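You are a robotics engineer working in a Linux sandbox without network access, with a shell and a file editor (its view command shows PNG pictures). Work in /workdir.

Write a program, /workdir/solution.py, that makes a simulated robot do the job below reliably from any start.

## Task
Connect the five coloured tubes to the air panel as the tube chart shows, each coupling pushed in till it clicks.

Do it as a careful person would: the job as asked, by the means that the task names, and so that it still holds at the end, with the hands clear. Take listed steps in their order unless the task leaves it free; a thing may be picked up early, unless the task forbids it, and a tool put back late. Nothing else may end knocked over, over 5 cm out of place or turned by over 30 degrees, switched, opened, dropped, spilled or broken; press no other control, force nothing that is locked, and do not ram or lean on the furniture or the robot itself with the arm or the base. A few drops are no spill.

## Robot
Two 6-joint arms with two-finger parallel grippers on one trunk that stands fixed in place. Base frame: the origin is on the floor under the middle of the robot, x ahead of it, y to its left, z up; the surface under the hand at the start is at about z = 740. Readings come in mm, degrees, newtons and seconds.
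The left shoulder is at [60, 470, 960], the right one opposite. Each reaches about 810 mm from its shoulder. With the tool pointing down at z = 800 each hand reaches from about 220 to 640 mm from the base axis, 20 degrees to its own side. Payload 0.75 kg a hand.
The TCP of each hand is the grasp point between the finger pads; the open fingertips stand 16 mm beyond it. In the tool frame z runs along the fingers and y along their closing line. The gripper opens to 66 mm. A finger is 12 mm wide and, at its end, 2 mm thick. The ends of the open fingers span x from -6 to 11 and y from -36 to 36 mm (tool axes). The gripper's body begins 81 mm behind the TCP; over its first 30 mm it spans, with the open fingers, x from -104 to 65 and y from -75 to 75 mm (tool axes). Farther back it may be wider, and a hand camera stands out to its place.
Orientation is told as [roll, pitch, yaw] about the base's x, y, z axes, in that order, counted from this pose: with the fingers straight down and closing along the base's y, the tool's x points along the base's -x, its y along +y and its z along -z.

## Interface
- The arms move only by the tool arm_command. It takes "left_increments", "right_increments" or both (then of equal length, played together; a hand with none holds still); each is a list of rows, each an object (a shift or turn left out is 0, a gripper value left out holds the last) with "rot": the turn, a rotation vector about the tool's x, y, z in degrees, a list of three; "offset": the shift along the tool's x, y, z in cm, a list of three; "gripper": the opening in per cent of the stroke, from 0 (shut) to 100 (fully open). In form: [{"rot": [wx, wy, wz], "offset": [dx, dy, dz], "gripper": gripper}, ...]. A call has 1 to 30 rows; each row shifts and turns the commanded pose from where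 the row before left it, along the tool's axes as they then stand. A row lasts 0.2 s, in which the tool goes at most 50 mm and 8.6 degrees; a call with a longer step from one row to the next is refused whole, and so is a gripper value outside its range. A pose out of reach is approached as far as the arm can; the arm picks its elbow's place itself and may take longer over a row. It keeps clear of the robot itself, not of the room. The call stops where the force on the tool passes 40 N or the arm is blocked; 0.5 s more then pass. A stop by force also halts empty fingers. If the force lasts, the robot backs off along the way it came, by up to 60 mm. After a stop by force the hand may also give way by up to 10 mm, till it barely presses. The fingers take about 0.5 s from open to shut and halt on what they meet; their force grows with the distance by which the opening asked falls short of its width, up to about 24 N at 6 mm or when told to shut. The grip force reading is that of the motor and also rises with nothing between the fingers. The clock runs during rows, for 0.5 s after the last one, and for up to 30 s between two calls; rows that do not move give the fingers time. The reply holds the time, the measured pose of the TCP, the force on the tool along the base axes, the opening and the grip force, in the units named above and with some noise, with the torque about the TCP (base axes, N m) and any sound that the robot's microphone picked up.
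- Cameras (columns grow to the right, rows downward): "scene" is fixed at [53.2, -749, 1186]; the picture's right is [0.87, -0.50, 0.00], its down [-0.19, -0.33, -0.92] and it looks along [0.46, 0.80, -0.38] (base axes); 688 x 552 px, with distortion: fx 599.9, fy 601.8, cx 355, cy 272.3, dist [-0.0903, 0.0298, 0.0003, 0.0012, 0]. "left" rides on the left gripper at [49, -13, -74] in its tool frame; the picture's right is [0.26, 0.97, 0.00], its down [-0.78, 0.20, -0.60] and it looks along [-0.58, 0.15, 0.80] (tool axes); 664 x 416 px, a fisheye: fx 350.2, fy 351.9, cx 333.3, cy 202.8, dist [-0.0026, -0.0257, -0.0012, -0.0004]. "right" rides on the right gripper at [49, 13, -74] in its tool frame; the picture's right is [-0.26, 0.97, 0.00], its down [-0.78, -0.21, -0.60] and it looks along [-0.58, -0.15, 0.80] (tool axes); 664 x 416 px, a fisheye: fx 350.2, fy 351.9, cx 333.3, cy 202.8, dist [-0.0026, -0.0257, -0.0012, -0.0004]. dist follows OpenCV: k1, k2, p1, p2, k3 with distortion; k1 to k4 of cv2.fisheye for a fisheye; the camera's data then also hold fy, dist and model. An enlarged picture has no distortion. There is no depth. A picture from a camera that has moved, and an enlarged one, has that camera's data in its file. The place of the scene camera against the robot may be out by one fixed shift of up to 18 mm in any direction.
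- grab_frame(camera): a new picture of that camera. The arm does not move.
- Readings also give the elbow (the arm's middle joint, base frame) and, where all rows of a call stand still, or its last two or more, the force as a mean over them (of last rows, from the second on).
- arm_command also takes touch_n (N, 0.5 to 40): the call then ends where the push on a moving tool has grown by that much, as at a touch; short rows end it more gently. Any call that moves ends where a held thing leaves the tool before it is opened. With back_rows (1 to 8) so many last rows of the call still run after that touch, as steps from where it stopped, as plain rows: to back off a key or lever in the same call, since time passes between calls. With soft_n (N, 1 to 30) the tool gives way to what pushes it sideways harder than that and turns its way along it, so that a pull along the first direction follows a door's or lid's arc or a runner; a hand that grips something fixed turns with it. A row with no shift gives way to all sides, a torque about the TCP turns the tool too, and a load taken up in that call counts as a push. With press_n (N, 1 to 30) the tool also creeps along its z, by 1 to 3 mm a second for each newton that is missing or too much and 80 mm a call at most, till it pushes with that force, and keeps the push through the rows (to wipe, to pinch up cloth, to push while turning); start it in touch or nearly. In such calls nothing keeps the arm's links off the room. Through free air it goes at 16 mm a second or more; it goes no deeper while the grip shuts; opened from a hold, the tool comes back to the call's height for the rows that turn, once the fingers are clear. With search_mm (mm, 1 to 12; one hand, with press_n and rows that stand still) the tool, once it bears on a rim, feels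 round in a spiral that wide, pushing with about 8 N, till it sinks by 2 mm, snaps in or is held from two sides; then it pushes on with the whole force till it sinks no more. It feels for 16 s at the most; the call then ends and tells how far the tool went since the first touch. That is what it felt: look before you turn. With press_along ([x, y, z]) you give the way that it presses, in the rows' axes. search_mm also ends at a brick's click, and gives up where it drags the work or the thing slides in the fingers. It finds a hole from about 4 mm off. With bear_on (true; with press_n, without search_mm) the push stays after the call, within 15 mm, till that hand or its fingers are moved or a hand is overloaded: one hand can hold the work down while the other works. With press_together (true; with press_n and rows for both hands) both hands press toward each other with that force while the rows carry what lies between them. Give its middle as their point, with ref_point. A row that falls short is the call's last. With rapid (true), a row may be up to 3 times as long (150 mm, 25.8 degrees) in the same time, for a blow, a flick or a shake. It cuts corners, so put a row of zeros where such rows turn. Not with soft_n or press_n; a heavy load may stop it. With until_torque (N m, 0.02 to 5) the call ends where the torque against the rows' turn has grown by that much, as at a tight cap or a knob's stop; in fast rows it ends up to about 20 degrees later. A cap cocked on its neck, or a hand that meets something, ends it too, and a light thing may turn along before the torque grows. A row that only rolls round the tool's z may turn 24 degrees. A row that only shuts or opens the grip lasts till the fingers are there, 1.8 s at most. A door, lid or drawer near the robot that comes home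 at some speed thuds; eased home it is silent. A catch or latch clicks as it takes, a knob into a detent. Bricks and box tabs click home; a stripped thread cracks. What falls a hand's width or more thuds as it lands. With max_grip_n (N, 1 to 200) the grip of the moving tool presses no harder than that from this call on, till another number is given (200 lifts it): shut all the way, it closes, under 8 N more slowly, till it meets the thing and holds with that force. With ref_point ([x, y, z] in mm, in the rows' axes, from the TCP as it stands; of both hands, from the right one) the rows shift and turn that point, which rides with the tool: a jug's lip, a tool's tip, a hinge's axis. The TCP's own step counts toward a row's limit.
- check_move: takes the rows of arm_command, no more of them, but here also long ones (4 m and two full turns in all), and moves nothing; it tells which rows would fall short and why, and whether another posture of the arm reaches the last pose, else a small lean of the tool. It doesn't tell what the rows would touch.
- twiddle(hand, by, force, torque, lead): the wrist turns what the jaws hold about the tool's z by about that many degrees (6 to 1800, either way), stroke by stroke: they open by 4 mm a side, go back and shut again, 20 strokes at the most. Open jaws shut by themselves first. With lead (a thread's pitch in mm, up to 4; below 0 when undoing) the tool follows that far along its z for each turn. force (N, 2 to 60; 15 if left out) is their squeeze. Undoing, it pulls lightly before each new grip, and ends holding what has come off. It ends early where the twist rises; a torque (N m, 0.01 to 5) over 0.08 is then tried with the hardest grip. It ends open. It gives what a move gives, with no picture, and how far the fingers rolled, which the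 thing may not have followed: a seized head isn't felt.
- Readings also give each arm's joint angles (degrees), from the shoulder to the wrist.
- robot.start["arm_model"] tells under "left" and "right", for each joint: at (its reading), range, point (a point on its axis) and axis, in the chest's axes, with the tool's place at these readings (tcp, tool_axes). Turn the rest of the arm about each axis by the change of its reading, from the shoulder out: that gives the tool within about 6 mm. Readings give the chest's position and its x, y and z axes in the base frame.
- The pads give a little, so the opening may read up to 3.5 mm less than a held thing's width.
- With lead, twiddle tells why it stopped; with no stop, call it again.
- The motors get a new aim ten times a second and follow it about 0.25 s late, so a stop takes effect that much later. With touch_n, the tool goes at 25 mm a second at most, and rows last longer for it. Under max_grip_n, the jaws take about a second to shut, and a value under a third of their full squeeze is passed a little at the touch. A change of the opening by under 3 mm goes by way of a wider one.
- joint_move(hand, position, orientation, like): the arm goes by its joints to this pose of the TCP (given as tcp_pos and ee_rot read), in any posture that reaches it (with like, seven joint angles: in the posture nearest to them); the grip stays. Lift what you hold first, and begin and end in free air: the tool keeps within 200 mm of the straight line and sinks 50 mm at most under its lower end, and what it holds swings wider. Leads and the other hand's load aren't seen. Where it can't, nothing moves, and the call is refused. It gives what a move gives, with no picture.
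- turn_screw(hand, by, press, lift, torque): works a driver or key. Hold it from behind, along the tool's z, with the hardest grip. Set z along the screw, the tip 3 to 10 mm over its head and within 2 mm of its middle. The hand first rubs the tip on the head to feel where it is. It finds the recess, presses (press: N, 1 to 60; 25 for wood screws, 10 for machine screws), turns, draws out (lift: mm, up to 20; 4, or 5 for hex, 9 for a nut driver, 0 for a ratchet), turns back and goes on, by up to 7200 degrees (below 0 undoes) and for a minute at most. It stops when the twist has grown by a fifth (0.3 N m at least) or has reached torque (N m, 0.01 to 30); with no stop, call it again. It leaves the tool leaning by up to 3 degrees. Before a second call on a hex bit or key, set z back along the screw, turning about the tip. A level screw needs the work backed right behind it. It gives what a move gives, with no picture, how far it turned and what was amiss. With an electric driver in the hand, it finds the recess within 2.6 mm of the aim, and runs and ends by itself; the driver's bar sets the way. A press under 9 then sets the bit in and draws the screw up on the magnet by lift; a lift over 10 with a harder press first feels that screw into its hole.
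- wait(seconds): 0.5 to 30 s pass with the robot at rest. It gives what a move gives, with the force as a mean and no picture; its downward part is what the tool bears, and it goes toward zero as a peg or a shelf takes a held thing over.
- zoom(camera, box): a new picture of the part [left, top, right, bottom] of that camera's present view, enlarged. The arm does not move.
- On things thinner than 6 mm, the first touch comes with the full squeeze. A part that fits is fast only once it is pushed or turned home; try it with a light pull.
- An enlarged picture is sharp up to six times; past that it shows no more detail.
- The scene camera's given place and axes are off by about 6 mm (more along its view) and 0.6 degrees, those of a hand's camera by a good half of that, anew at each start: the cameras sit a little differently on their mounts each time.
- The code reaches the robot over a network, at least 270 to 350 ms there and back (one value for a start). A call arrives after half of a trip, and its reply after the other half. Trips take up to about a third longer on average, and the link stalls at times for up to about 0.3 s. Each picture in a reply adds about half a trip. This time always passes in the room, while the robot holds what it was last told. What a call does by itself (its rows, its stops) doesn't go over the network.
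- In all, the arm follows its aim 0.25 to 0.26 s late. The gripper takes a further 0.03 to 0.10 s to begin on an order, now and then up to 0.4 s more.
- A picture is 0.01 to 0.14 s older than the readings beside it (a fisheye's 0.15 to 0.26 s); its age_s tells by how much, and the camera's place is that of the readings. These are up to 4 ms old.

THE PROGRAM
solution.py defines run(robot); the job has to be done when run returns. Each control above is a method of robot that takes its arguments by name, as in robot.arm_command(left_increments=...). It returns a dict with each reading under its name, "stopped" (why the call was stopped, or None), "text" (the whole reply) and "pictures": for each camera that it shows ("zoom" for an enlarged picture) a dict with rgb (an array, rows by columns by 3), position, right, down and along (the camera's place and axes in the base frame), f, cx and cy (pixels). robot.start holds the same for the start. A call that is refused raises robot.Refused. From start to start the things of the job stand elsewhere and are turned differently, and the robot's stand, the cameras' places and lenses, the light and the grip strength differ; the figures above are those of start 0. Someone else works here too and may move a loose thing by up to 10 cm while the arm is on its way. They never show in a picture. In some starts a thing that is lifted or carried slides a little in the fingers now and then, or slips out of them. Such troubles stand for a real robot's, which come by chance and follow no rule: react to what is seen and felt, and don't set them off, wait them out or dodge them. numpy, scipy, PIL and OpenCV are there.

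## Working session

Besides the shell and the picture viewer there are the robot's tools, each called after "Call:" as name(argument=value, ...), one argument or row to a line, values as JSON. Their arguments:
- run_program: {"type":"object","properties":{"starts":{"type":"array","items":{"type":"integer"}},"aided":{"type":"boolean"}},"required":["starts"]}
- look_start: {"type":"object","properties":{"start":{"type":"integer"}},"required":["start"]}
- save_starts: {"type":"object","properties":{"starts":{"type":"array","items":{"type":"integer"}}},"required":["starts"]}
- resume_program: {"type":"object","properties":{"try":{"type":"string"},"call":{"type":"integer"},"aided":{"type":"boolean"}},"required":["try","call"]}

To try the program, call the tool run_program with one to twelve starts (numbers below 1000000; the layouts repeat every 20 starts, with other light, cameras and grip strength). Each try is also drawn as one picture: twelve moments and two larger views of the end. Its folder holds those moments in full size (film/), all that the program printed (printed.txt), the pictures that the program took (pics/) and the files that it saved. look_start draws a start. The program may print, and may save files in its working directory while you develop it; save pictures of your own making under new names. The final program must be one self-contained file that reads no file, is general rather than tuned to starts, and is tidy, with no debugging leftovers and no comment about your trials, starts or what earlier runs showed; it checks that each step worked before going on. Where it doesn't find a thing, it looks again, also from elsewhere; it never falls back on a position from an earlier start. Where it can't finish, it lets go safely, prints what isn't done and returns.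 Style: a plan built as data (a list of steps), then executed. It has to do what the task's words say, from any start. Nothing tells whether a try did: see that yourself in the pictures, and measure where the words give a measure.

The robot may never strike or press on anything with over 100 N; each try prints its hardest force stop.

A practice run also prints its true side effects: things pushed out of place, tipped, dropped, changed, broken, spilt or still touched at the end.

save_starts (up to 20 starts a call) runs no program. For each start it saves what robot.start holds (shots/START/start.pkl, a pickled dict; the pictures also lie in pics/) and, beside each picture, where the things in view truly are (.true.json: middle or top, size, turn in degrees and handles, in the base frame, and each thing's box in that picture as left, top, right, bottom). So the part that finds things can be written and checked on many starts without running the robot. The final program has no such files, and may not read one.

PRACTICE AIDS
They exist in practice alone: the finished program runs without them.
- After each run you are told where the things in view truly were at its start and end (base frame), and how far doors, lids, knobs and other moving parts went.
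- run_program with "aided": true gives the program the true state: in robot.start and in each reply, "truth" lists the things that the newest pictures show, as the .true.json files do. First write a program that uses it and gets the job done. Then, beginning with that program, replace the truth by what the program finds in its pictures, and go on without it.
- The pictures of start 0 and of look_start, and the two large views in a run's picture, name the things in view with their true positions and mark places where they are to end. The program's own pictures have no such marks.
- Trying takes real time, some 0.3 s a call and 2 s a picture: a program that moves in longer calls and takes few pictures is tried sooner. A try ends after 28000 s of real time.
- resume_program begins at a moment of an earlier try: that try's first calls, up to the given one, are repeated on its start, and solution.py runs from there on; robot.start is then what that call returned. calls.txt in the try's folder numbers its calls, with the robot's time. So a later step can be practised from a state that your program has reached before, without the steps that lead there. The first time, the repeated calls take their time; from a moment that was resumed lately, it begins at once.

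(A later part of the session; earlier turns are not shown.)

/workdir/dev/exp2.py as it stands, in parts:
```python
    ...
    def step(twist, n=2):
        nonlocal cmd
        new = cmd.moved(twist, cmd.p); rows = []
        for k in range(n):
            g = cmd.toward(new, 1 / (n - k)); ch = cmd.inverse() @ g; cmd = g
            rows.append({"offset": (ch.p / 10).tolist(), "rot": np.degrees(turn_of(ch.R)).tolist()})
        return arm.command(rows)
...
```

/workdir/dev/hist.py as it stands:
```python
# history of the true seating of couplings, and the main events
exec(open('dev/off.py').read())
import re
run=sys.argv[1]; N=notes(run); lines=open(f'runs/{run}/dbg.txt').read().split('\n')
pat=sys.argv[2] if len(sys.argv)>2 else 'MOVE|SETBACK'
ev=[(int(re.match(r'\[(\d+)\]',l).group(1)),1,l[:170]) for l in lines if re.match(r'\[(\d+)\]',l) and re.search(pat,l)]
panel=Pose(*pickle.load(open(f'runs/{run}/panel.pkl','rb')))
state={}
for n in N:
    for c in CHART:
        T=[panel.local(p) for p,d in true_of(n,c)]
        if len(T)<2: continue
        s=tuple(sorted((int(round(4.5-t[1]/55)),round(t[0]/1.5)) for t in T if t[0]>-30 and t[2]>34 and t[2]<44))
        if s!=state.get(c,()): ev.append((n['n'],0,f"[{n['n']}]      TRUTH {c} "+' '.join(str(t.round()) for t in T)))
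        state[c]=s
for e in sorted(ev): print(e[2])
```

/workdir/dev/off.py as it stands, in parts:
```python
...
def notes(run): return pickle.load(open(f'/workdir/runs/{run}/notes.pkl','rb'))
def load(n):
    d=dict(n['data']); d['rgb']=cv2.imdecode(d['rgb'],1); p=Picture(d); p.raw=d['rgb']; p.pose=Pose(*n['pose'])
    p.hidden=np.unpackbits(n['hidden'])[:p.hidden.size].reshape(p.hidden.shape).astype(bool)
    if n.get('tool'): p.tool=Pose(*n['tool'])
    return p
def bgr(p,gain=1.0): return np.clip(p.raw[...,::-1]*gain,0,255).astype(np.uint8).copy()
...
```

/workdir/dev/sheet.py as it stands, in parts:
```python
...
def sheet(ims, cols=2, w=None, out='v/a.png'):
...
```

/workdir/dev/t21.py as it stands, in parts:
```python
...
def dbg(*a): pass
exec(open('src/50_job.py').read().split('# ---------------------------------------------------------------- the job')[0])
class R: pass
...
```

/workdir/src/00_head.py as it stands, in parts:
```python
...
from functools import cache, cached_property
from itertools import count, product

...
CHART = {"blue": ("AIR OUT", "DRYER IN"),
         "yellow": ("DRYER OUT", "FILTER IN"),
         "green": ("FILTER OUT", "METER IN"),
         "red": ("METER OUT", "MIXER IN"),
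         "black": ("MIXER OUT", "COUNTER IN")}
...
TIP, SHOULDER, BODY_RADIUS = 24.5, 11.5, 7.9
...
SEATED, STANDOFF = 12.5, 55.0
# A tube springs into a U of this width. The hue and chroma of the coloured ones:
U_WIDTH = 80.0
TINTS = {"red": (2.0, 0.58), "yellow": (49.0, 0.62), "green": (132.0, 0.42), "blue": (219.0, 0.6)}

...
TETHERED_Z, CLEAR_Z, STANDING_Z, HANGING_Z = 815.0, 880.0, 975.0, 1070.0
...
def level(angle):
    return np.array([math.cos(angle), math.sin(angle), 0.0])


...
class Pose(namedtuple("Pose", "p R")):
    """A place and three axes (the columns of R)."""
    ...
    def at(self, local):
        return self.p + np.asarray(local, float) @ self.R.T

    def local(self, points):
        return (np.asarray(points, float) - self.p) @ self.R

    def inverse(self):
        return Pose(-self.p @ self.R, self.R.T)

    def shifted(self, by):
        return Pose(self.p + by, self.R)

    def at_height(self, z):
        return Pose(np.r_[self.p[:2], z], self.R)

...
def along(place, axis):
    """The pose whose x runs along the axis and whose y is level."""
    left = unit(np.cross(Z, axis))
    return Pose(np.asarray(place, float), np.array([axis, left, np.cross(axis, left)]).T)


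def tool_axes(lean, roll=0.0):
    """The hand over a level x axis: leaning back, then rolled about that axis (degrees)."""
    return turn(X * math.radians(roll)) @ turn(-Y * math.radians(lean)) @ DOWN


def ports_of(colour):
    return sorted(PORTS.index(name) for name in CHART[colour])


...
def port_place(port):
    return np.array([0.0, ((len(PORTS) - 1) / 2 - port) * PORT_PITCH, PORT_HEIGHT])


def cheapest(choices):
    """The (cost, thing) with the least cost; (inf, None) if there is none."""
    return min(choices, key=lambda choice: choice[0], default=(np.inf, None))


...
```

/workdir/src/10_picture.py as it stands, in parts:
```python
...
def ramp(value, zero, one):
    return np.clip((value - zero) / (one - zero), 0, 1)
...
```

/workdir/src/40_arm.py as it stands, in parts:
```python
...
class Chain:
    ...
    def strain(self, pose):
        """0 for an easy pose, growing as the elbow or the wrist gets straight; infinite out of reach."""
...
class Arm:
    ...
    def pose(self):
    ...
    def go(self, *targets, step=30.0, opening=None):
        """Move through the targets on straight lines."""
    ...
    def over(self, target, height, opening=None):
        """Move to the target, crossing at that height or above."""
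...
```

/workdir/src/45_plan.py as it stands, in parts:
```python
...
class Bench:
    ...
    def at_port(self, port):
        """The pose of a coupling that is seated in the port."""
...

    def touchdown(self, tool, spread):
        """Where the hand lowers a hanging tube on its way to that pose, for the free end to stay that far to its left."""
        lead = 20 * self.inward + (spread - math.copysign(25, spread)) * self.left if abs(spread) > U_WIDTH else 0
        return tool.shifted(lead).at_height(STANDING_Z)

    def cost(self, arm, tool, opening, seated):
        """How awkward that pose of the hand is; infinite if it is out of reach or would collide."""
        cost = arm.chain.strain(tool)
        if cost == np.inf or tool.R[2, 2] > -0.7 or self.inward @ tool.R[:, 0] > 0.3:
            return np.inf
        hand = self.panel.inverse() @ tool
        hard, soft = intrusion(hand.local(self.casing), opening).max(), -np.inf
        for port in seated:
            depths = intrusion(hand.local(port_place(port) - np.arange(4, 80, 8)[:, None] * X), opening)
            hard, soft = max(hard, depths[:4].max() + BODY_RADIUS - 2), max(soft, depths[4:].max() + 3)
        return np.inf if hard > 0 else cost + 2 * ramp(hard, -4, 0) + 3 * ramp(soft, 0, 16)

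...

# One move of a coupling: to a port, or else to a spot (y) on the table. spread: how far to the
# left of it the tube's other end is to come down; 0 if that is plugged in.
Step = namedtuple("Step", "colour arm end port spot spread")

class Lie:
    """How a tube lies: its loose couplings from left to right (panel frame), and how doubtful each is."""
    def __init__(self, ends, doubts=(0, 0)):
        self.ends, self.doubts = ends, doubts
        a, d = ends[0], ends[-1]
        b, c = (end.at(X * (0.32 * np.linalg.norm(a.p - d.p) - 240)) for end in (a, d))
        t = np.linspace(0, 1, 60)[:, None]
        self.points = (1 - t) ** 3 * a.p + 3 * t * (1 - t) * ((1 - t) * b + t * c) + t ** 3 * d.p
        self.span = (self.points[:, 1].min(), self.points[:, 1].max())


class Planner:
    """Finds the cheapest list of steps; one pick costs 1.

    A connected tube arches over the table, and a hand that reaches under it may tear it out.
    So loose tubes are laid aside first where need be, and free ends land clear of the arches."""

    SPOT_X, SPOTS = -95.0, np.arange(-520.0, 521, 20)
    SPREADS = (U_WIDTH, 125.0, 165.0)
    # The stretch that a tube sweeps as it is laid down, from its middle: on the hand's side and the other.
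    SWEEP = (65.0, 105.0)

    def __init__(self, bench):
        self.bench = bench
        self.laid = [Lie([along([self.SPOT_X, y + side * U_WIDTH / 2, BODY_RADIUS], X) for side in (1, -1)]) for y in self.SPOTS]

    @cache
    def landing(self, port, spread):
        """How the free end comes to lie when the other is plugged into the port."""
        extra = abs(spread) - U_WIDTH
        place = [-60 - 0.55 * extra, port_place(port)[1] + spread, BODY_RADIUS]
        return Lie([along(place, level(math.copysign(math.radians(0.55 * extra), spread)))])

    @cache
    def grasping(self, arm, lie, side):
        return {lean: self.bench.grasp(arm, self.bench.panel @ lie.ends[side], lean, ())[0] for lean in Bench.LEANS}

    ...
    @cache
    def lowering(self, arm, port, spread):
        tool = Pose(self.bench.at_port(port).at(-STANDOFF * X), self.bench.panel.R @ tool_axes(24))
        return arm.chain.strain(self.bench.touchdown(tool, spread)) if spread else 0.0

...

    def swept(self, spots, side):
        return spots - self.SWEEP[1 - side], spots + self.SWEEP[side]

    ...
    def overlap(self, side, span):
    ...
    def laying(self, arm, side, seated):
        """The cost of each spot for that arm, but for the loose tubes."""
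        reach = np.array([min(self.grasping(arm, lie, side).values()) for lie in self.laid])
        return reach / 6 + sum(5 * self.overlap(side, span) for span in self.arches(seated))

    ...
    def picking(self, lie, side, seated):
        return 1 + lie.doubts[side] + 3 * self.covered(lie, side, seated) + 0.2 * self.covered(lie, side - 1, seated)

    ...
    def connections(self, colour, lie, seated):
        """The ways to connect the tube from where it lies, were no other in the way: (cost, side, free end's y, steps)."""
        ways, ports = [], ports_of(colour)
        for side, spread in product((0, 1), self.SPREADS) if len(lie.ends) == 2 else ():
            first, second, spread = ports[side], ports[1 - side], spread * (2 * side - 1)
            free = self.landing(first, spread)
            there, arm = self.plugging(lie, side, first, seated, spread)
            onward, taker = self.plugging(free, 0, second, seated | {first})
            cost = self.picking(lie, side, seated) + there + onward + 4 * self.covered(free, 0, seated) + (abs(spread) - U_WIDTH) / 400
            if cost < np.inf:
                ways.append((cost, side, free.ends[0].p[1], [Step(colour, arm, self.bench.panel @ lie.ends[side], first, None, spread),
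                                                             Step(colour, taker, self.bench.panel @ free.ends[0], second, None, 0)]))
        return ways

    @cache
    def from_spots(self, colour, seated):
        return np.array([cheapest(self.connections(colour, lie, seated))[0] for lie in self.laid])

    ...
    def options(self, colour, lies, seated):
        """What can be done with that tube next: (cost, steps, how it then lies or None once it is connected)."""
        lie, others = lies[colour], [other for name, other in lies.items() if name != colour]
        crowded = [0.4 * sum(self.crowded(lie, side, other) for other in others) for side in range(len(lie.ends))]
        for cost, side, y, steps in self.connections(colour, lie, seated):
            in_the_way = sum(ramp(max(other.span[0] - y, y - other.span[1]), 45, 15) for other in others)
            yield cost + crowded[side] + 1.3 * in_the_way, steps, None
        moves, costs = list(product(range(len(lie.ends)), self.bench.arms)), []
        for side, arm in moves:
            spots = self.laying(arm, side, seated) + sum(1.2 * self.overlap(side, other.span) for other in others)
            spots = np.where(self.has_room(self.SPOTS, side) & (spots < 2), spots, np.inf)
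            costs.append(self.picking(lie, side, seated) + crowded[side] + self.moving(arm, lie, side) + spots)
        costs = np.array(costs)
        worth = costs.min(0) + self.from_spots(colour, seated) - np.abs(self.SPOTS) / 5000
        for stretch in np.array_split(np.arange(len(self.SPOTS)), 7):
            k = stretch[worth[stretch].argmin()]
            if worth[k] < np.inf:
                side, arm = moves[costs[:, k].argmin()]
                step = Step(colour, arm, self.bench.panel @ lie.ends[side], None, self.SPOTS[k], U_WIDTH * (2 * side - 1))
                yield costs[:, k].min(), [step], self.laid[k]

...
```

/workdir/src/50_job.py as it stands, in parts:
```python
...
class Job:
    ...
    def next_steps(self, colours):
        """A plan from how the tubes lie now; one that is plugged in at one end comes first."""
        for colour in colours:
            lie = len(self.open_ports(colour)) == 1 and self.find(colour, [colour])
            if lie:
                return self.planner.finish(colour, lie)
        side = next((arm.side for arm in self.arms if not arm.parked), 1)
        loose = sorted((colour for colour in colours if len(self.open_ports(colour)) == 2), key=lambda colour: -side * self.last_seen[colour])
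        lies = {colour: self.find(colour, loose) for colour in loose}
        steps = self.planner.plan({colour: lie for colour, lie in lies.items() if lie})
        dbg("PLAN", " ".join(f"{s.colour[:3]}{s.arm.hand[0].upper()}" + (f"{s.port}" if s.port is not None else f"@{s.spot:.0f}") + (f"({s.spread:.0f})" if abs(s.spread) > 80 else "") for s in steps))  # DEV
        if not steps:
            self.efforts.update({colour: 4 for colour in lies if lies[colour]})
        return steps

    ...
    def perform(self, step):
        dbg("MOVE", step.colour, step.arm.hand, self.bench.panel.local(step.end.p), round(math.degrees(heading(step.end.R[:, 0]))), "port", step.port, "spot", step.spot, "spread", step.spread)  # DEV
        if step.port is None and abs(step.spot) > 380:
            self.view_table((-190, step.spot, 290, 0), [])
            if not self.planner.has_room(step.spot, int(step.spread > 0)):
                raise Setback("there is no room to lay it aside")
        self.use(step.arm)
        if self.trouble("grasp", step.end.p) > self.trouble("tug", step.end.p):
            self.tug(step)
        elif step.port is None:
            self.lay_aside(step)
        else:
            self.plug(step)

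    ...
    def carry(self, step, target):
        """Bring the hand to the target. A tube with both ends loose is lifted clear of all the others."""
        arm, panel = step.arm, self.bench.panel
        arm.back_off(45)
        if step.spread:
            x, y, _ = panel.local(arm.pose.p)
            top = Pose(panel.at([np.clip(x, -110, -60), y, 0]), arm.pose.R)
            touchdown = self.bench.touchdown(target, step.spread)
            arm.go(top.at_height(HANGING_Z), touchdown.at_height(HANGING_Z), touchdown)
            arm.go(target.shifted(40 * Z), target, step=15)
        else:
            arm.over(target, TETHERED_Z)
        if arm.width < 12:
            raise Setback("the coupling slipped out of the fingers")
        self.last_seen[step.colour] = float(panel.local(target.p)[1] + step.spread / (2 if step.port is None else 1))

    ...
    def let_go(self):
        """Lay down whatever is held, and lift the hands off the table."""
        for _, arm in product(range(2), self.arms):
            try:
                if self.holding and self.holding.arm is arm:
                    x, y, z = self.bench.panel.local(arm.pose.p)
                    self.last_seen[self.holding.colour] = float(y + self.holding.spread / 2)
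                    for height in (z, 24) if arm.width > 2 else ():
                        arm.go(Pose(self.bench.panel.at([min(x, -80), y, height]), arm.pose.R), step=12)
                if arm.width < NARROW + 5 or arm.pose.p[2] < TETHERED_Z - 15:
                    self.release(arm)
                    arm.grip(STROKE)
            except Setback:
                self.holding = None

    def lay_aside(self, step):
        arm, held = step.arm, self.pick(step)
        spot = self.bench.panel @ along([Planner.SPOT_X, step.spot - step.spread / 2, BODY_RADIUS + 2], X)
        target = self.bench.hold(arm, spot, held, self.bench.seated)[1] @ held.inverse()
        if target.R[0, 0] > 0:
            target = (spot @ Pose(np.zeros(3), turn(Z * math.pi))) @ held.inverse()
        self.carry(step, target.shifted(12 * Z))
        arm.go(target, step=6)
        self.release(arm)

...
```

```bash
cd /workdir; cat src/10_picture.py dev/rec.py dev/off.py; python3 dev/hist.py 015_start9 'MOVE|SETBACK|PLAN'
```

```text
# ---------------------------------------------------------------- pictures

class Picture:
    """A picture with its lens and its camera's pose (axes: right, down, along)."""

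    def __init__(self, data):
        axes = np.array([data["right"], data["down"], data["along"]], float).T
        self.pose = Pose(np.array(data["position"], float), Rotation.from_matrix(axes).as_matrix())
        self.f = np.array([data["f"], data.get("fy", data["f"])], float)
        self.c = np.array([data["cx"], data["cy"]], float)
        self.model = data.get("model")
        self.dist = np.array(data.get("dist", np.zeros(5)), float)
        self.rgb = cv2.GaussianBlur(np.asarray(data["rgb"], np.float32), (0, 0), 0.6 if self.model else 1.4)
        self.size = np.array(self.rgb.shape[1::-1])
        self.hidden = np.zeros(self.rgb.shape[:2], bool)

    def project(self, points, pose=None):
        x, y, z = np.moveaxis((pose or self.pose).local(points), -1, 0)
        k = self.dist
        if self.model == "fisheye":
            r = np.hypot(x, y) + 1e-9
            t = np.minimum(np.arctan2(r, z), 1.45)
            t2 = t * t
            s = t * (1 + t2 * (k[0] + t2 * (k[1] + t2 * (k[2] + t2 * k[3])))) / r
            u, v = x * s, y * s
        else:
            x, y = x / np.maximum(z, 1e-3), y / np.maximum(z, 1e-3)
            r2 = np.minimum(x * x + y * y, 1.5)
            s = 1 + r2 * (k[0] + r2 * (k[1] + r2 * k[4]))
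            u = x * s + 2 * k[2] * x * y + k[3] * (r2 + 2 * x * x)
            v = y * s + k[2] * (r2 + 2 * y * y) + 2 * k[3] * x * y
        return np.stack([u, v], -1) * self.f + self.c

    def shows(self, points, margin=0):
        uv = self.project(points)
        ahead = unit(self.pose.local(points))[..., 2] > 0.55
        return ahead & (uv > margin).all(-1) & (uv < self.size - 1 - margin).all(-1)

    def scale(self, points):
        """Pixels per mm at these points."""
        return self.f[0] / np.linalg.norm(points - self.pose.p, axis=-1)

    def hide_fingers(self, tool, opening):
        """Mark the pixels that the hand's own fingers cover."""
        depths, margin = np.arange(16.5, -75, -4.0), 0.5
        mask = np.zeros(self.hidden.shape, np.uint8)
        for side in (-1, 1):
            slices = [[(x, side * (opening / 2 + y), z) for x in (front - margin, back + margin) for y in (inner - margin, outer + margin)]
                      for z, front, back, inner, outer in zip(depths, *finger_at(depths))]
            corners = np.clip(self.project(tool.at(slices)), -9000, 9000).round().astype(np.int32)
            for near, far in zip(corners[:-1], corners[1:]):
                cv2.fillConvexPoly(mask, cv2.convexHull(np.r_[near, far]), 1)
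        self.hidden = mask > 0

    def grey(self):
        return np.log(self.rgb.mean(2) + 10)

    def yellowness(self):
        r, g, b = np.moveaxis(self.rgb, 2, 0)
        return (np.minimum(r, g) - b) / (r + g + b + 60)

    def white(self):
        """The colour of the table and the panel in this picture."""
        pixels = self.rgb[::4, ::4][~self.hidden[::4, ::4]]
        top, low = pixels.max(1), pixels.min(1)
        plain = pixels[(top - low < 0.3 * top) & (low > 0.45 * np.percentile(low, 90))]
        return np.median(plain if len(plain) else pixels, axis=0) + 1

    @cached_property
    def colours(self):
        """How much each pixel looks like each tube, from 0 to 1, and how dark it is; NaN where the view is blocked."""
        hue, saturation, value = np.moveaxis(cv2.cvtColor(self.rgb / self.white(), cv2.COLOR_RGB2HSV), 2, 0)
        chroma = saturation * value / (value + 0.15)
        like = {name: ramp(chroma / full, 0.25, 0.75) * ramp(np.abs((hue - own + 180) % 360 - 180), 34, 20)
                for name, (own, full) in TINTS.items()}
        coarse = (100 * np.where(self.hidden, 1, np.clip(value, 0.7, 1.5))[::8, ::8]).astype(np.uint8)
        light = cv2.resize(cv2.medianBlur(coarse, min(round(self.f[0] / 50), 20) * 2 + 1), value.shape[::-1]) / 100
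        like["black"] = ramp(value / light, 0.68, 0.4) * ramp(chroma, 0.38, 0.22)
        like["dark"] = 1.4 * ramp(value / light, 1.1, 0.1) * ramp(chroma, 0.55, 0.25)
        return {name: np.where(self.hidden, np.nan, image).astype(np.float32) for name, image in like.items()}


def ramp(value, zero, one):
    return np.clip((value - zero) / (one - zero), 0, 1)


def sample(image, pixels):
    """The image's values at these pixels; NaN outside it."""
    flat = np.asarray(pixels, np.float32).reshape(-1, 2)
    grid = np.pad(flat, ((0, -len(flat) % 1024), (0, 0))).reshape(-1, 1024, 2)
    out = cv2.remap(image, grid, None, cv2.INTER_LINEAR, borderMode=cv2.BORDER_CONSTANT, borderValue=(np.nan,) * 4)
    return out.reshape(-1, *image.shape[2:])[:len(flat)].reshape(pixels.shape[:-1] + image.shape[2:])


def peak(response):
    """Each row's highest peak: its place, counted from the row's middle, and its height."""
    r = np.nan_to_num(response, nan=-9.0)
    rows, k = np.arange(len(r)), 1 + r[:, 1:-1].argmax(1)
    a, b, c = r[rows, k - 1], r[rows, k], r[rows, k + 1]
    real = (b >= a) & (b >= c) & (a > -9) & (c > -9)
    fraction = np.clip(0.5 * (c - a) / np.maximum(2 * b - a - c, 1e-6), -0.5, 0.5)
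    return k + fraction - (r.shape[1] - 1) / 2, np.where(real, b, 0)


def cross_sections(picture, image, points, tangents, normals):
    """Profiles of the image across model edges, with the pixels, directions and steps they run on."""
    uv = picture.project(points)
    run = picture.project(points + 0.5 * tangents) - uv
    across = unit(run)[:, ::-1] * [1, -1]
    scale = 2 * ((picture.project(points + 0.5 * normals) - uv) * across).sum(1)
    across *= np.sign(scale)[:, None]
    step = np.maximum(0.25 * np.abs(scale), 0.5)
    at = uv[:, None] + (across * step[:, None])[:, None] * np.arange(-20, 21)[:, None]
    profiles = sum(sample(image, at + side * run[:, None]) for side in (-1, 0, 1)) / 3
    return profiles, uv, across, step, np.clip(np.linalg.norm(run, axis=1) / 1.25, 0, 1)


def fall(profiles):
    """How much the profiles drop at each place; four places are lost at each end."""
    return (profiles[:, 2:-6] - profiles[:, 6:-2] + 0.5 * (profiles[:, 3:-5] - profiles[:, 5:-3])) / 1.5


def nearest_edges(response, step, limit):
    offsets = np.abs(np.arange(response.shape[1]) - response.shape[1] // 2)
    return peak(np.where(offsets * step[:, None] > (np.maximum(limit, 1.5) + step)[:, None], np.nan, response))


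import pickle, time, traceback
DBG = open("dbg.txt", "w")
np.set_printoptions(precision=1, suppress=True, linewidth=220)
NOTES = []
def dbg(*a):
    print(f"[{REC.n if REC else 0}]", *[f"{v:.2f}" if isinstance(v, (float, np.floating)) else v for v in a], file=DBG, flush=True)
def note(tag, picture=None, **kw):
    d = dict(tag=tag, n=REC.n, truth=REC.truth, **kw)
    if picture is not None:
        d.update(data={**picture.data, "rgb": cv2.imencode(".png", np.asarray(picture.data["rgb"]))[1]}, pose=tuple(picture.pose), hidden=np.packbits(picture.hidden),
                 tool=tuple(picture.tool) if hasattr(picture, "tool") else None, call=picture.call)
    NOTES.append(d)
REC = None
class Recorder:
    def __init__(self, robot):
        global REC
        REC = self; self.robot = robot; self.start = robot.start; self.Refused = robot.Refused; self.n = 0; self.truth = robot.start.get("truth"); self.t0 = time.time()
    def __getattr__(self, name):
        f = getattr(self.robot, name)
        def call(**kw):
            r = f(**kw); self.n += 1
            if r.get("truth"): self.truth = r["truth"]
            extra = [l for l in r["text"].split("\n") if not l.startswith(("left", "right", "chest", "t:", "taken", "stops so far")) and "of its own" not in l]
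            if extra: dbg("   TEXT", extra)
            return r
        return call
def truth(colour):
    out = []
    for t in REC.truth or []:
        if t["name"] == colour + " coupling":
            a, b = np.radians(t["yaw"] + 90), np.radians(t["tilt"]); d = np.array([np.cos(a) * np.sin(b), np.sin(a) * np.sin(b), np.cos(b)])
            out.append((np.array(t["centre"]), d))
    return out
_init = Picture.__init__
def _keep(self, data):
    _init(self, data); self.data = data; self.call = REC.n if REC else 0
Picture.__init__ = _keep
PUSH = []
def dbg_err(job, colour, pose):
    T = truth(colour)
    if not T: return ("-",)
    c, d = min(T, key=lambda t: np.linalg.norm(t[0] - pose.p)); a = pose.R[:, 0]
    return pose.p - c, round(math.degrees(math.acos(min(1, abs(a @ d))))), "pitch", round(math.degrees(math.asin(a[2]))), "head", round(math.degrees(heading(a)))
def dbg_ends(job, colour, found):
    out = []
    for e in found:
        T = truth(colour); d = min([np.linalg.norm(t[0] - e.place) for t in T] or [-1])
        out.append(f"{job.bench.panel.local(e.place).round()} {math.degrees(heading(e.axis)):.0f}d s{e.score:.2f} e{d:.0f}")
    if out: dbg("    see", colour, "; ".join(out))
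def dbg_seated(job, arm, colour, port, held):
    pass
def finish(job=None):
    dbg("real time", time.time() - REC.t0, "cpu", time.process_time(), "seated", job and job.bench and sorted(job.bench.seated))
    if job and job.bench: pickle.dump(tuple(job.bench.panel), open("panel.pkl", "wb"))
    pickle.dump(NOTES, open("notes.pkl", "wb"))
import glob,sys,pickle
sys.path.insert(0,'/workdir/dev'); from sheet import sheet
for _f in sorted(glob.glob('/workdir/src/[0-4]*.py')): exec(open(_f).read())
np.set_printoptions(precision=1,suppress=True,linewidth=220)
def notes(run): return pickle.load(open(f'/workdir/runs/{run}/notes.pkl','rb'))
def load(n):
    d=dict(n['data']); d['rgb']=cv2.imdecode(d['rgb'],1); p=Picture(d); p.raw=d['rgb']; p.pose=Pose(*n['pose'])
    p.hidden=np.unpackbits(n['hidden'])[:p.hidden.size].reshape(p.hidden.shape).astype(bool)
    if n.get('tool'): p.tool=Pose(*n['tool'])
    return p
def bgr(p,gain=1.0): return np.clip(p.raw[...,::-1]*gain,0,255).astype(np.uint8).copy()
def draw(im,p,pose,col=(0,255,0)):
    for uv in p.project(pose.at(outline(pose.local(p.pose.p))[0])): cv2.circle(im,tuple(uv.round().astype(int)),1,col,-1)
def true_of(n,colour):
    out=[]
    for t in n['truth'] or []:
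        if t['name']==colour+' coupling':
            a,b=np.radians(t['yaw']+90),np.radians(t['tilt']); out.append((np.array(t['centre']),np.array([np.cos(a)*np.sin(b),np.sin(a)*np.sin(b),np.cos(b)])))
    return out
[40] MOVE black right [-51.2   7.3   8.7] -5 port None spot -520.00 spread -80.00
[40] PLAN blaR@-520 greL@60 bluL@400 yelR@180 greR7 greR4 yelL1 yelL3 bluL2(125) bluL0 redR5(-165) redR8 blaR6(-165) blaR9
[71] MOVE green left [  3.9 381.6   5.7] -28 port None spot 60.00 spread -80.00
[71] PLAN greL@60 bluL@400 yelR@180 greR7 greR4 yelL1 yelL3 bluL2(125) bluL0 redR5(-165) redR8 blaR6(-165) blaR9
[96] MOVE blue left [-83.1 140.9   5.9] -9 port None spot 400.00 spread 80.00
[96] PLAN bluL@400 yelR@180 greR7 greR4 yelL1 yelL3 bluL2(125) bluL0 redR5(-165) redR8 blaR6(-165) blaR9
[124] MOVE yellow right [ -96.1 -198.     8.2] -4 port None spot 180.00 spread 80.00
[124] PLAN yelR@180 greR7 greR4 yelL1 yelL3 bluL2(125) bluL0 redR5(-165) redR8 blaR6(-165) blaR9
[152] MOVE green right [-96.2  -4.3   5.7] -11 port 7 spot None spread 80.00
[152] PLAN greR7 greR4 redR5(-165) redR8 blaR6(-165) blaR9 yelL1 yelL3 bluL2(125) bluL0
[195]      TRUTH green [-58. -26.   7.] [ -17. -141.   39.]
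[195] MOVE green right [-52.6 -23.2   6.1] 23 port 4 spot None spread 0
[235]      TRUTH green [-16.  24.  39.] [ -17. -140.   39.]
[240] MOVE yellow left [-92.4 243.5   8.5] 7 port 1 spot None spread -80.00
[240] PLAN yelL1 yelL3 bluL2(125) bluL0 redR5(-165) redR8 blaR6(-165) blaR9
[280]      TRUTH yellow [-16. 190.  39.] [-54.  77.   7.]
[280] MOVE yellow left [-48.5  80.3   8. ] -22 port 3 spot None spread 0
[319]      TRUTH yellow [-16. 190.  39.] [-16.  79.  39.]
[322] MOVE blue left [-92.6 361.8   5.8] -1 port 2 spot None spread 125.00
[322] PLAN bluL2(125) bluL0 redR5(-165) redR8 blaR6(-165) blaR9
[364]      TRUTH blue [-94. 277.   7.] [-16. 135.  39.]
[364] MOVE blue left [-90.4 281.2   5.9] 43 port 0 spot None spread 0
[404]      TRUTH blue [-17. 244.  40.] [-16. 135.  39.]
[404] MOVE red right [-110.4 -303.9    6.6] 29 port 5 spot None spread -165.00
[404] PLAN redR5(-165) redR8 blaR6(-165) blaR9
[444]      TRUTH red [-16. -30.  39.] [ -43. -131.    7.]
[448] MOVE red right [ -38.2 -129.     7.8] -14 port 8 spot None spread 0
[452] SETBACK another tube is in the fingers' way
[455] MOVE red right [ -39.1 -126.9    7.9] -10 port 8 spot None spread 0
[471]      TRUTH green [-16.  24.  39.] [-38. -71.   7.]
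[471] MOVE red right [ -97.7 -171.3    6.5] -47 port 8 spot None spread 0
[509]      TRUTH red [-16. -31.  39.] [ -17. -195.   39.]
[509] MOVE black right [ -93.5 -477.     6.6] -1 port 6 spot None spread -165.00
[509] PLAN blaR6(-165) blaR9
[550]      TRUTH black [-17. -86.  39.] [ -44. -187.    7.]
[556] MOVE black right [ -38.6 -184.2    6.3] -15 port 9 spot None spread 0
[558] SETBACK the coupling is not where it seemed to be
[561] MOVE black right [ -39.4 -183.8    7.6] -14 port 9 spot None spread 0
[563] SETBACK the coupling is not where it seemed to be
[576] MOVE black right [ -76.5 -167.4    7.9] 150 port 9 spot None spread 0
[576] SETBACK the hand has no room at the coupling
[582] MOVE black right [ -76.8 -168.9    7.9] 150 port 9 spot None spread 0
[584] SETBACK the tube offers no hold
[590] MOVE black right [ -75.1 -168.4    7.9] 150 port 9 spot None spread 0
[590] SETBACK the hand has no room at the coupling
[602] MOVE black right [ -76.5 -169.4    7.9] 150 port 9 spot None spread 0
[604] SETBACK the tube offers no hold
[610] MOVE black right [ -75.1 -168.4    7.9] 150 port 9 spot None spread 0
[610] SETBACK the hand has no room at the coupling
[616] MOVE black right [-27.9 -79.7   7.9] -170 port 9 spot None spread 0
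[616] SETBACK the hand has no room at the coupling
[624] MOVE black right [ -74.8 -167.7    7.9] 150 port 9 spot None spread 0
[626] SETBACK the tube offers no hold
[638] MOVE black right [ -76.8 -167.7    7.9] 150 port 9 spot None spread 0
[638] SETBACK the hand has no room at the coupling
[650] MOVE black right [ -74.7 -168.1    7.9] 150 port 9 spot None spread 0
[652] SETBACK the tube offers no hold
[664] MOVE black right [ -74.3 -168.7    7.9] 150 port 9 spot None spread 0
[664] SETBACK the hand has no room at the coupling
[688] MOVE green right [-32.9 -67.8   6.9] -9 port 7 spot None spread 0
[704]      TRUTH red [-29. -48.   7.] [ -17. -195.   39.]
[706] MOVE green right [-29.4 -92.6   4.6] -12 port 7 spot None spread 0
[714] SETBACK the fingers did not close on the right thing
[724] MOVE green right [-31.3 -87.3   7. ] -13 port 7 spot None spread 0
[724] SETBACK the hand has no room at the coupling
[730] MOVE green right [-30.9 -87.3   7. ] -12 port 7 spot None spread 0
[746] MOVE green right [ -66.6 -108.7    5.6] -34 port 7 spot None spread 0
```

```bash
cd /workdir; python3 dev/hist.py 015_start19 'MOVE|SETBACK|PLAN' | cut -c1-130 | head -90; ls runs/015_start9 runs/015_start9/film; cat dev/exp3.py; cat dev/sheet.py
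```

```text
[46] MOVE black right [-59.2 -42.7   6.5] 11 port None spot -520.00 spread 80.00
[46] PLAN blaR@-520 yelR@-60 bluL2 bluL0 yelL1(-125) yelL3 greL4 greR7 redR5(-165) redR8 blaR6(-165) blaR9
[76] MOVE yellow right [-133.9 -106.7    9.9] 23 port None spot -60.00 spread -80.00
[76] PLAN yelR@-60 bluL2 bluL0 yelL1(-125) yelL3 greL4 greR7 redR5(-165) redR8 blaR6(-165) blaR9
[104] MOVE blue left [-100.4  141.5    6.6] -3 port 2 spot None spread 80.00
[104] PLAN bluL2 bluL0 yelL1(-125) yelL3 greL4 greR7 redR5(-165) redR8 blaR6(-165) blaR9
[144]      TRUTH blue [-57. 252.   8.] [-16. 135.  40.]
[144] MOVE blue left [-51.9 255.1   6.2] 23 port 0 spot None spread 0
[182]      TRUTH blue [-15. 244.  40.] [-16. 135.  40.]
[187] MOVE yellow left [-94.3 -16.7   9. ] 3 port 1 spot None spread -125.00
[187] PLAN yelL1(-125) yelL3 greL4 greR7 redR5(-165) redR8 blaR6(-165) blaR9
[227]      TRUTH yellow [-15. 189.  41.] [-54.  76.   8.]
[227] MOVE yellow left [-49.4  79.    9. ] -21 port 3 spot None spread 0
[265]      TRUTH yellow [-15. 189.  40.] [-16.  79.  40.]
[270] MOVE green left [-59.3 395.2   6. ] 9 port 4 spot None spread -80.00
[270] PLAN greL4 greR7 redR5(-165) redR8 blaR6(-165) blaR9
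[312]      TRUTH green [-16.  24.  40.] [-55. -90.   8.]
[312] MOVE green right [-48.1 -87.2   5.9] -22 port 7 spot None spread 0
[349]      TRUTH green [-16.  24.  40.] [ -17. -140.   40.]
[351] MOVE red right [ -56.9 -265.8    6.4] -14 port 5 spot None spread -165.00
[351] PLAN redR5(-165) redR8 blaR6(-165) blaR9
[393]      TRUTH red [-17. -30.  41.] [ -54. -142.    8.]
[393] MOVE red right [ -48.3 -139.3    6.9] -21 port 8 spot None spread 0
[397] SETBACK another tube is in the fingers' way
[406] MOVE red right [ -48.2 -139.2    7. ] -21 port 8 spot None spread 0
[422]      TRUTH green [-16.  24.  40.] [ -56. -113.    8.]
[422] MOVE red right [ -89.9 -167.5    6.6] -45 port 8 spot None spread 0
[458]      TRUTH red [-17. -31.  40.] [ -18. -195.   40.]
[458] MOVE black right [ -94.9 -454.7    6.3] 10 port 6 spot None spread -165.00
[458] PLAN blaR6(-165) blaR9
[497]      TRUTH black [-17. -85.  41.] [ -42. -184.    8.]
[503] MOVE black right [ -35.9 -181.3    6.7] -13 port 9 spot None spread 0
[507] SETBACK another tube is in the fingers' way
[510] MOVE black right [ -36.  -180.8    6.1] -12 port 9 spot None spread 0
[526]      TRUTH red [-17. -31.  40.] [ -41. -135.    8.]
[526] MOVE black right [-102.3 -225.8    6.2] -48 port 9 spot None spread 0
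[563]      TRUTH black [-17. -86.  40.] [ -18. -250.   40.]
[585] MOVE green right [ -49.5 -109.7    5.6] -28 port 7 spot None spread 0
[594] SETBACK the fingers did not close on the right thing
[600]      TRUTH black [-18. -86.  39.] [ -18. -250.   40.]
[600] MOVE green right [ -50.5 -109.     5.8] -28 port 7 spot None spread 0
[616] MOVE green right [ -90.9 -111.2    5.6] -45 port 7 spot None spread 0
[620] SETBACK another tube is in the fingers' way
[623] MOVE green right [ -90.6 -111.3    5.7] -45 port 7 spot None spread 0
[639] MOVE green right [-106.3 -121.3    7.7] -51 port 7 spot None spread 0
[643] SETBACK another tube is in the fingers' way
[646] MOVE green right [-106.4 -121.4    8.4] -51 port 7 spot None spread 0
[661] MOVE green right [-107.  -121.1    7.4] -51 port 7 spot None spread 0
[665] SETBACK another tube is in the fingers' way
[668] MOVE green right [-107.4 -121.3    7.6] -51 port 7 spot None spread 0
[684] MOVE green right [-119.7 -114.6    5.1] -55 port 7 spot None spread 0
[688] SETBACK another tube is in the fingers' way
[691] MOVE green right [-119.6 -115.4    5. ] -56 port 7 spot None spread 0
[707] MOVE green right [-101.2 -119.3    7.4] -50 port 7 spot None spread 0
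[711] SETBACK another tube is in the fingers' way
[714] MOVE green right [-100.5 -119.6    7.2] -49 port 7 spot None spread 0
[730] MOVE red right [ -98.7 -153.3    7.9] -44 port 8 spot None spread 0
[732] SETBACK the coupling is not where it seemed to be
[735] MOVE red right [ -98.5 -152.8    7.5] -44 port 8 spot None spread 0
[737] SETBACK the coupling is not where it seemed to be
[779] PLAN 
[794] MOVE red right [-27.2 -31.9   7.8] -167 port 8 spot None spread 0
[794] SETBACK the hand has no room at the coupling
[824] MOVE red right [-124.4 -122.4    7.9] 120 port 8 spot None spread 0
[824] SETBACK the hand has no room at the coupling
[836] MOVE red right [-26.1 -31.1   7.5] -168 port 8 spot None spread 0
[838] SETBACK the tube offers no hold
[885] PLAN 
runs/015_start9:
calls.txt
dbg.txt
film
film.png
notes.pkl
panel.pkl
pics
printed.txt
solution.py

runs/015_start9/film:
00_0s.png
01_41s.png
02_98s.png
03_141s.png
04_195s.png
05_310s.png
06_426s.png
07_646s.png
08_756s.png
09_886s.png
10_1096s.png
11_1219s.png

def run(robot):
    robot = Recorder(robot)
    job = Job(robot)
    try:
        job.find_panel(); job.calibrate("left"); job.calibrate("right")
        B = job.bench; panel = B.panel
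        def state(tag, colour, arm, held):
            r = robot.grab_frame(camera="scene")
            T = truth(colour); h = (arm.pose @ held).p
            T.sort(key=lambda t: np.linalg.norm(t[0] - h))
            off = h - T[0][0]
            out = None
            if len(T) > 1:
                c, d = T[1]; out = panel.local(c + [4.5, -3.5, 0])
                dbg(tag, "hand", panel.local(h), "free", out, "axis", d * 100, "heading", math.degrees(heading(d)))
            else: dbg(tag, "hand", panel.local(h), "free not seen")
            return out
        for colour, port, other in (("yellow", 3, 1), ("black", 6, 9)):
            job.last_seen[colour] = -100
            ends = job.find_ends(colour)
            end = (max if port < other else min)(ends, key=lambda e: e.place[1])
            arm = job.use(job.arms[1])
            move = Move(0, PLUG, arm, end, port, 24)
            held = job.pick(colour, move)
            seat = B.hold(arm, B.at_port(port), held, range(-30, 31, 3))[1]
            def at(x, y, z):
                return arm.chain.within_reach(Pose(panel.at([x, y, z]), seat.R) @ held.inverse())
            y0, y1 = port_place(port)[1], port_place(other)[1]
            if colour == "yellow":
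                arm.back_off(45); arm.go(at(-100, -100, 330)); arm.go(at(-100, -480, 330))
                state("hang", colour, arm, held)
                for z in (260, 220, 180, 140, 100, 60, 12):
                    arm.go(at(-100, -480, z)); state("T0", colour, arm, held)
                job.release(arm)
                continue
            arm.back_off(45); arm.go(at(-100, y0, 330))
            state("hang", colour, arm, held)
            arm.look(); 
            for z in (270, 240, 200, 160, 120, 80, 40):
                arm.go(at(-70, y0, z)); state("T0", colour, arm, held)
            for name, path in (("T1", [(-40, y1, 330), (-40, y1, 240), (-70, y1 + 30, 190), (-100, y1 + 80, 130), (-100, y0, 80), (-70, y0, 40), (-20, y0, 40)]),
                               ("T2", [(-40, y1 + 40, 330), (-40, y1 + 40, 240), (-100, y1 + 40, 170), (-140, y1 + 70, 110), (-120, y0, 70), (-70, y0, 40), (-20, y0, 40)]),
                               ("T3", [(-60, y1, 330), (-60, y1, 240), (-60, y1 + 55, 190), (-60, y1 + 110, 130), (-60, y0, 80), (-70, y0, 40), (-20, y0, 40)])):
                arm.go(at(-70, y0, 40), at(-70, y0, 330))
                for p in path:
                    arm.go(at(*p), step=15); state(name, colour, arm, held)
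    except Exception:
        dbg(traceback.format_exc())
    finish(job)
import sys, cv2, numpy as np, glob
def sheet(ims, cols=2, w=None, out='v/a.png'):
    if w: ims=[cv2.resize(i,(w,round(i.shape[0]*w/i.shape[1])),interpolation=cv2.INTER_AREA) for i in ims]
    W=max(i.shape[1] for i in ims); rows=[]
    for k in range(0,len(ims),cols):
        row=ims[k:k+cols]; H=max(i.shape[0] for i in row)
        row=[cv2.copyMakeBorder(i,0,H-i.shape[0],0,W-i.shape[1],cv2.BORDER_CONSTANT) for i in row]
        while len(row)<cols: row.append(np.zeros((H,W,3),np.uint8))
        rows.append(np.hstack(row))
    cv2.imwrite(out,np.vstack(rows))
if __name__=='__main__':
    cols,w=int(sys.argv[1]),int(sys.argv[2])
    ims=[]
    for f in sys.argv[3:]:
        i=cv2.imread(f); cv2.putText(i,f.split('/')[-1][:-4],(5,20),0,0.6,(0,255,255),2); ims.append(i)
    sheet(ims,cols,w or None)
```

```bash
cd /workdir; cat > dev/t25.py <<'E'
exec(open('dev/off.py').read())
ims=[]
for run,calls in eval(sys.argv[1]):
    N=[n for n in notes(run) if 'data' in n]
    for c in calls:
        n=min(N,key=lambda n:abs(n['n']-c)); im=bgr(load(n)); im=cv2.resize(im,(round(im.shape[1]*330/im.shape[0]),330),interpolation=cv2.INTER_AREA)
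        cv2.putText(im,f"{run[4:]} {n['n']} {n['tag']}",(5,20),0,0.6,(0,255,255),2); ims.append(im)
sheet(ims,int(sys.argv[2]) if len(sys.argv)>2 else 3)
E
python3 dev/t25.py "[('015_start9',[448,452,471,556,558,576])]"
```

```text
(no output)
```

View /workdir/v/a.png

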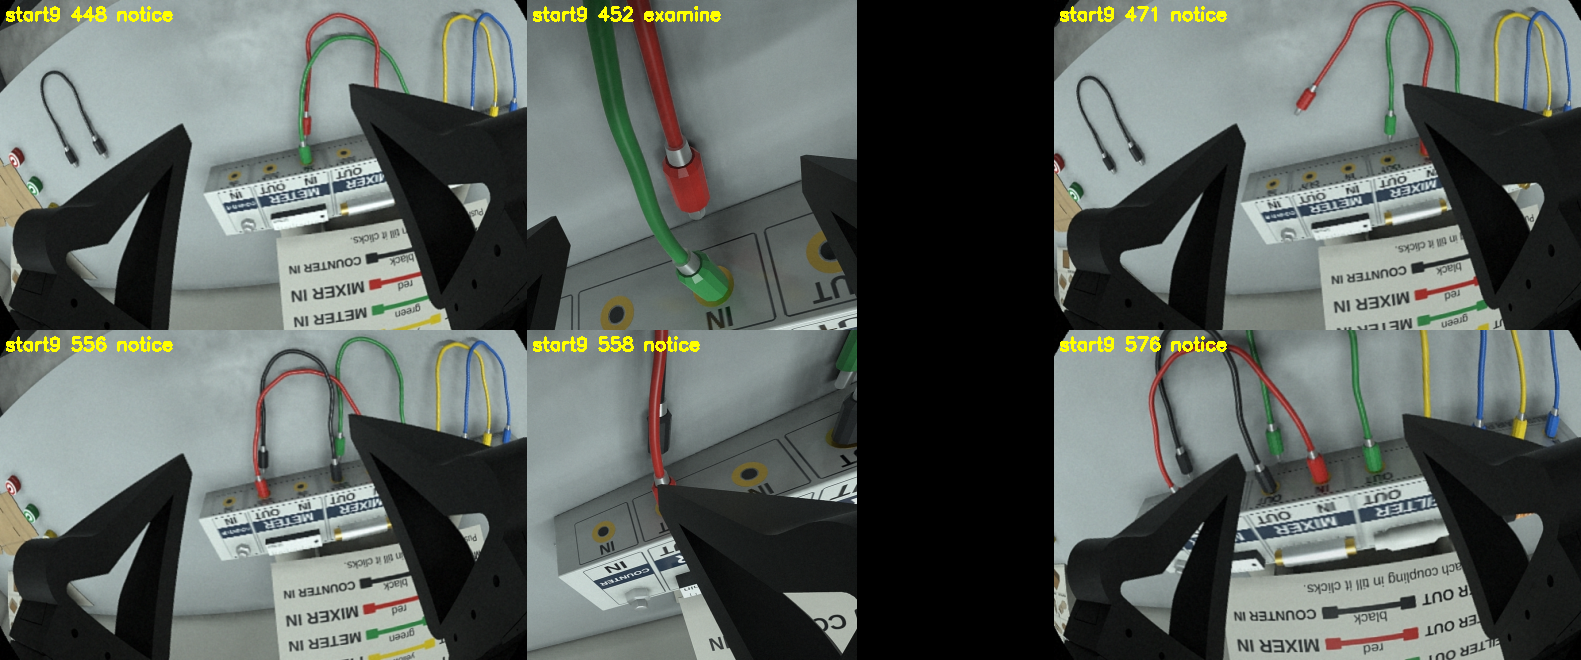

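```bash
cd /workdir; cp -r src dev/src_015; python3 - <<'E'
import re
p='src/45_plan.py'; s=open(p).read()
a=s.index('    def touchdown(self, tool, spread):'); b=s.index('    def cost(self, arm, tool, opening, seated):')
s=s[:a]+s[b:]
s=s.replace('''# One move of a coupling: to a port, or else to a spot (y) on the table. spread: how far to the
# left of it the tube's other end is to come down; 0 if that is plugged in.
Step = namedtuple("Step", "colour arm end port spot spread")''','''# One move of a coupling: to a port, or else to a spot (y) on the table. mate: the side on which
# the tube's other end comes down, 1 for left and -1 for right; 0 if that end is plugged in.
Step = namedtuple("Step", "colour arm end port spot mate")''')
s=s.replace('''        self.span = (self.points[:, 1].min(), self.points[:, 1].max())
''','''        self.span = (self.points[:, 1].min(), self.points[:, 1].max())

    def distance(self, place):
        """How far the place is from the tube, as seen from above."""
        return np.linalg.norm((self.points - place)[:, :2], axis=1).min()
''')
s=s.replace('''    A connected tube arches over the table, and a hand that reaches under it may tear it out.
    So loose tubes are laid aside first where need be, and free ends land clear of the arches."""
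''','''    A connected tube arches over the table, and a hand that reaches under it may tear it out.
    So loose tubes are laid aside first where need be, and a free end comes down only where no
    arch is above it: if need be on the far side of the first port, to be carried across."""
''')
s=s.replace('''    SPREADS = (U_WIDTH, 125.0, 165.0)
''','')
a=s.index('    @cache\n    def landing('); b=s.index('    @cache\n    def grasping(')
s=s[:a]+'''        self.connected = {colour: Lie([bench.panel.inverse() @ bench.at_port(port) for port in ports_of(colour)]) for colour in CHART}

    @cache
    def landing(self, port, mate):
        """How the free end comes to lie when the other is plugged into the port."""
        return Lie([along([-52, port_place(port)[1] + mate * LANDING, BODY_RADIUS], level(mate * math.radians(22)))])

'''+s[b:]
s=s.replace('''for y in self.SPOTS]

        self.connected''','''for y in self.SPOTS]
        self.connected''')
a=s.index('    @cache\n    def lowering('); b=s.index('    def swept(')
s=s[:a]+'''    @cache
    def lowering(self, arm, port):
        return arm.chain.strain(Pose(self.bench.at_port(port).at(-STANDOFF * X), self.bench.panel.R @ tool_axes(24)).at_height(STANDING_Z))

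    @cache
    def plugging(self, lie, side, port, seated):
        """The cost of the better arm's postures from that end to the port, and that arm."""
        return cheapest(((cost + self.grasping(arm, lie, side)[lean] + (self.lowering(arm, port) if len(lie.ends) == 2 else 0)) / 6, arm)
                        for arm in self.bench.arms for lean, cost in self.bench.plugging(arm, port, seated).items())

    def arches(self, seated):
        return [arch for colour, arch in self.connected.items() if seated.issuperset(ports_of(colour))]

    @cache
    def covered(self, lie, side, seated):
        """Whether that end lies within an arch, from 0 to 1."""
        x, y, _ = lie.ends[side].p
        return max((ramp(max(arch.span[0] - y, y - arch.span[1]), 50, 25) for arch in self.arches(seated)), default=0) * ramp(x, -200, -180)

    @cache
    def hemmed(self, lie, side, seated):
        """Whether an arch passes right over that end, from 0 to 1."""
        return max((ramp(arch.distance(lie.ends[side].p), 48, 25) for arch in self.arches(seated)), default=0)

    @cache
    def crowded(self, lie, side, other):
        return ramp(other.distance(lie.ends[side].p), 34, 14)

'''+s[b:]
s=s.replace("return reach / 6 + sum(5 * self.overlap(side, span) for span in self.arches(seated))","return reach / 6 + sum(5 * self.overlap(side, arch.span) for arch in self.arches(seated))")
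s=s.replace("        return 1 + lie.doubts[side] + 3 * self.covered(lie, side, seated) + 0.2 * self.covered(lie, side - 1, seated)",
"        above = 2.5 * self.covered(lie, side, seated) + 2 * self.hemmed(lie, side, seated) + 0.2 * self.covered(lie, side - 1, seated)\n        return 1 + lie.doubts[side] + above")
a=s.index('        ways, ports = [], ports_of(colour)'); b=s.index('    @cache\n    def from_spots(')
s=s[:a]+'''        ways = []
        for side, (first, second) in product((0, 1), permutations(ports_of(colour))) if len(lie.ends) == 2 else ():
            mate = 2 * side - 1
            free, across = self.landing(first, mate), mate * (second - first) > 0
            there, arm = self.plugging(lie, side, first, seated)
            onward, taker = self.plugging(free, 0, second, seated | {first})
            above = 6 * self.hemmed(free, 0, seated) + 0.2 * self.covered(free, 0, seated)
            cost = self.picking(lie, side, seated) + there + onward + above + 1.2 * across
            if cost < np.inf:
                ways.append((cost, side, free.ends[0].p[1], [Step(colour, arm, self.bench.panel @ lie.ends[side], first, None, mate),
                                                             Step(colour, taker, self.bench.panel @ free.ends[0], second, None, 0)]))
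        return ways

'''+s[b:]
s=s.replace("self.SPOTS[k], U_WIDTH * (2 * side - 1))","self.SPOTS[k], 2 * side - 1)")
open(p,'w').write(s)

p='src/00_head.py'; s=open(p).read()
s=s.replace("from itertools import count, product","from itertools import count, permutations, product")
s=s.replace('''# A tube springs into a U of this width. The hue and chroma of the coloured ones:
U_WIDTH = 80.0
''','''# A tube springs into a U of this width; plugged in at one end, it rests with the other that far aside.
U_WIDTH, LANDING = 80.0, 112.0
# The hue and chroma of the coloured tubes.
''')
open(p,'w').write(s)

p='src/50_job.py'; s=open(p).read()
s=s.replace(''' + (f"({s.spread:.0f})" if abs(s.spread) > 80 else "") for s in steps))''',''' + {0: "", 1: "<", -1: ">"}[s.mate] for s in steps))''')
s=s.replace('"spread", step.spread)','"mate", step.mate)')
s=s.replace("int(step.spread > 0)","int(step.mate > 0)")
s=s.replace('''        if step.spread:
            x, y, _ = panel.local(arm.pose.p)
            top = Pose(panel.at([np.clip(x, -110, -60), y, 0]), arm.pose.R)
            touchdown = self.bench.touchdown(target, step.spread)
            arm.go(top.at_height(HANGING_Z), touchdown.at_height(HANGING_Z), touchdown)
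            arm.go(target.shifted(40 * Z), target, step=15)
        else:
            arm.over(target, TETHERED_Z)
''','''        if step.mate:
            x, y, _ = panel.local(arm.pose.p)
            top = Pose(panel.at([np.clip(x, -110, -60), y, 0]), arm.pose.R)
            arm.go(top.at_height(HANGING_Z), target.at_height(HANGING_Z), target.at_height(STANDING_Z))
            arm.go(target, step=15)
        else:
            arm.over(target, TETHERED_Z if np.linalg.norm(target.p - arm.pose.p) < 130 else CLEAR_Z)
''')
s=s.replace("float(panel.local(target.p)[1] + step.spread / (2 if step.port is None else 1))","float(panel.local(target.p)[1] + step.mate * (U_WIDTH / 2 if step.port is None else LANDING))")
s=s.replace("float(y + self.holding.spread / 2)","float(y + self.holding.mate * U_WIDTH / 2)")
s=s.replace("step.spot - step.spread / 2","step.spot - step.mate * U_WIDTH / 2")
open(p,'w').write(s)
E
grep -n spread src/*.py | grep -v "prior\|spread =\|spread," ; cat dev/t24.py
```

```text
exec(open('dev/off.py').read())
import time
LOG=[]
def dbg(*a): LOG.append(a)
class R: pass
L=pickle.load(open('dev/layouts.pkl','rb'))
for S in map(int,sys.argv[1:] or range(20)):
    s=pickle.load(open(f'shots/{S}/start.pkl','rb')); r=R(); r.start=s
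    arms=[Arm(r,h) for h in SIDES]; panel=Pose(*L[S]['panel']).shifted(10*X); b=Bench(arms,panel); b.room={1:590,-1:680}
    lies={}
    for c,ends in L[S]['ends'].items():
        E=[panel.inverse()@along(p,d*np.sign(d[0])) for p,d in ends]; left=np.cross(Z,sum(e.R[:,0] for e in E))
        lies[c]=Lie(sorted(E,key=lambda e:-e.at(-60*X)@left))
    t=time.time(); P=Planner(b); steps=P.plan(lies)
    print(S,f"{time.time()-t:.1f}s cost {LOG[-1][2]:.1f} n {LOG[-1][3]}:",' '.join(f"{s.colour[:3]}{s.arm.hand[0].upper()}"+(f"{s.port}" if s.port is not None else f"@{s.spot:.0f}")+(f"({s.spread:.0f})" if abs(s.spread)>80 else '') for s in steps))
```

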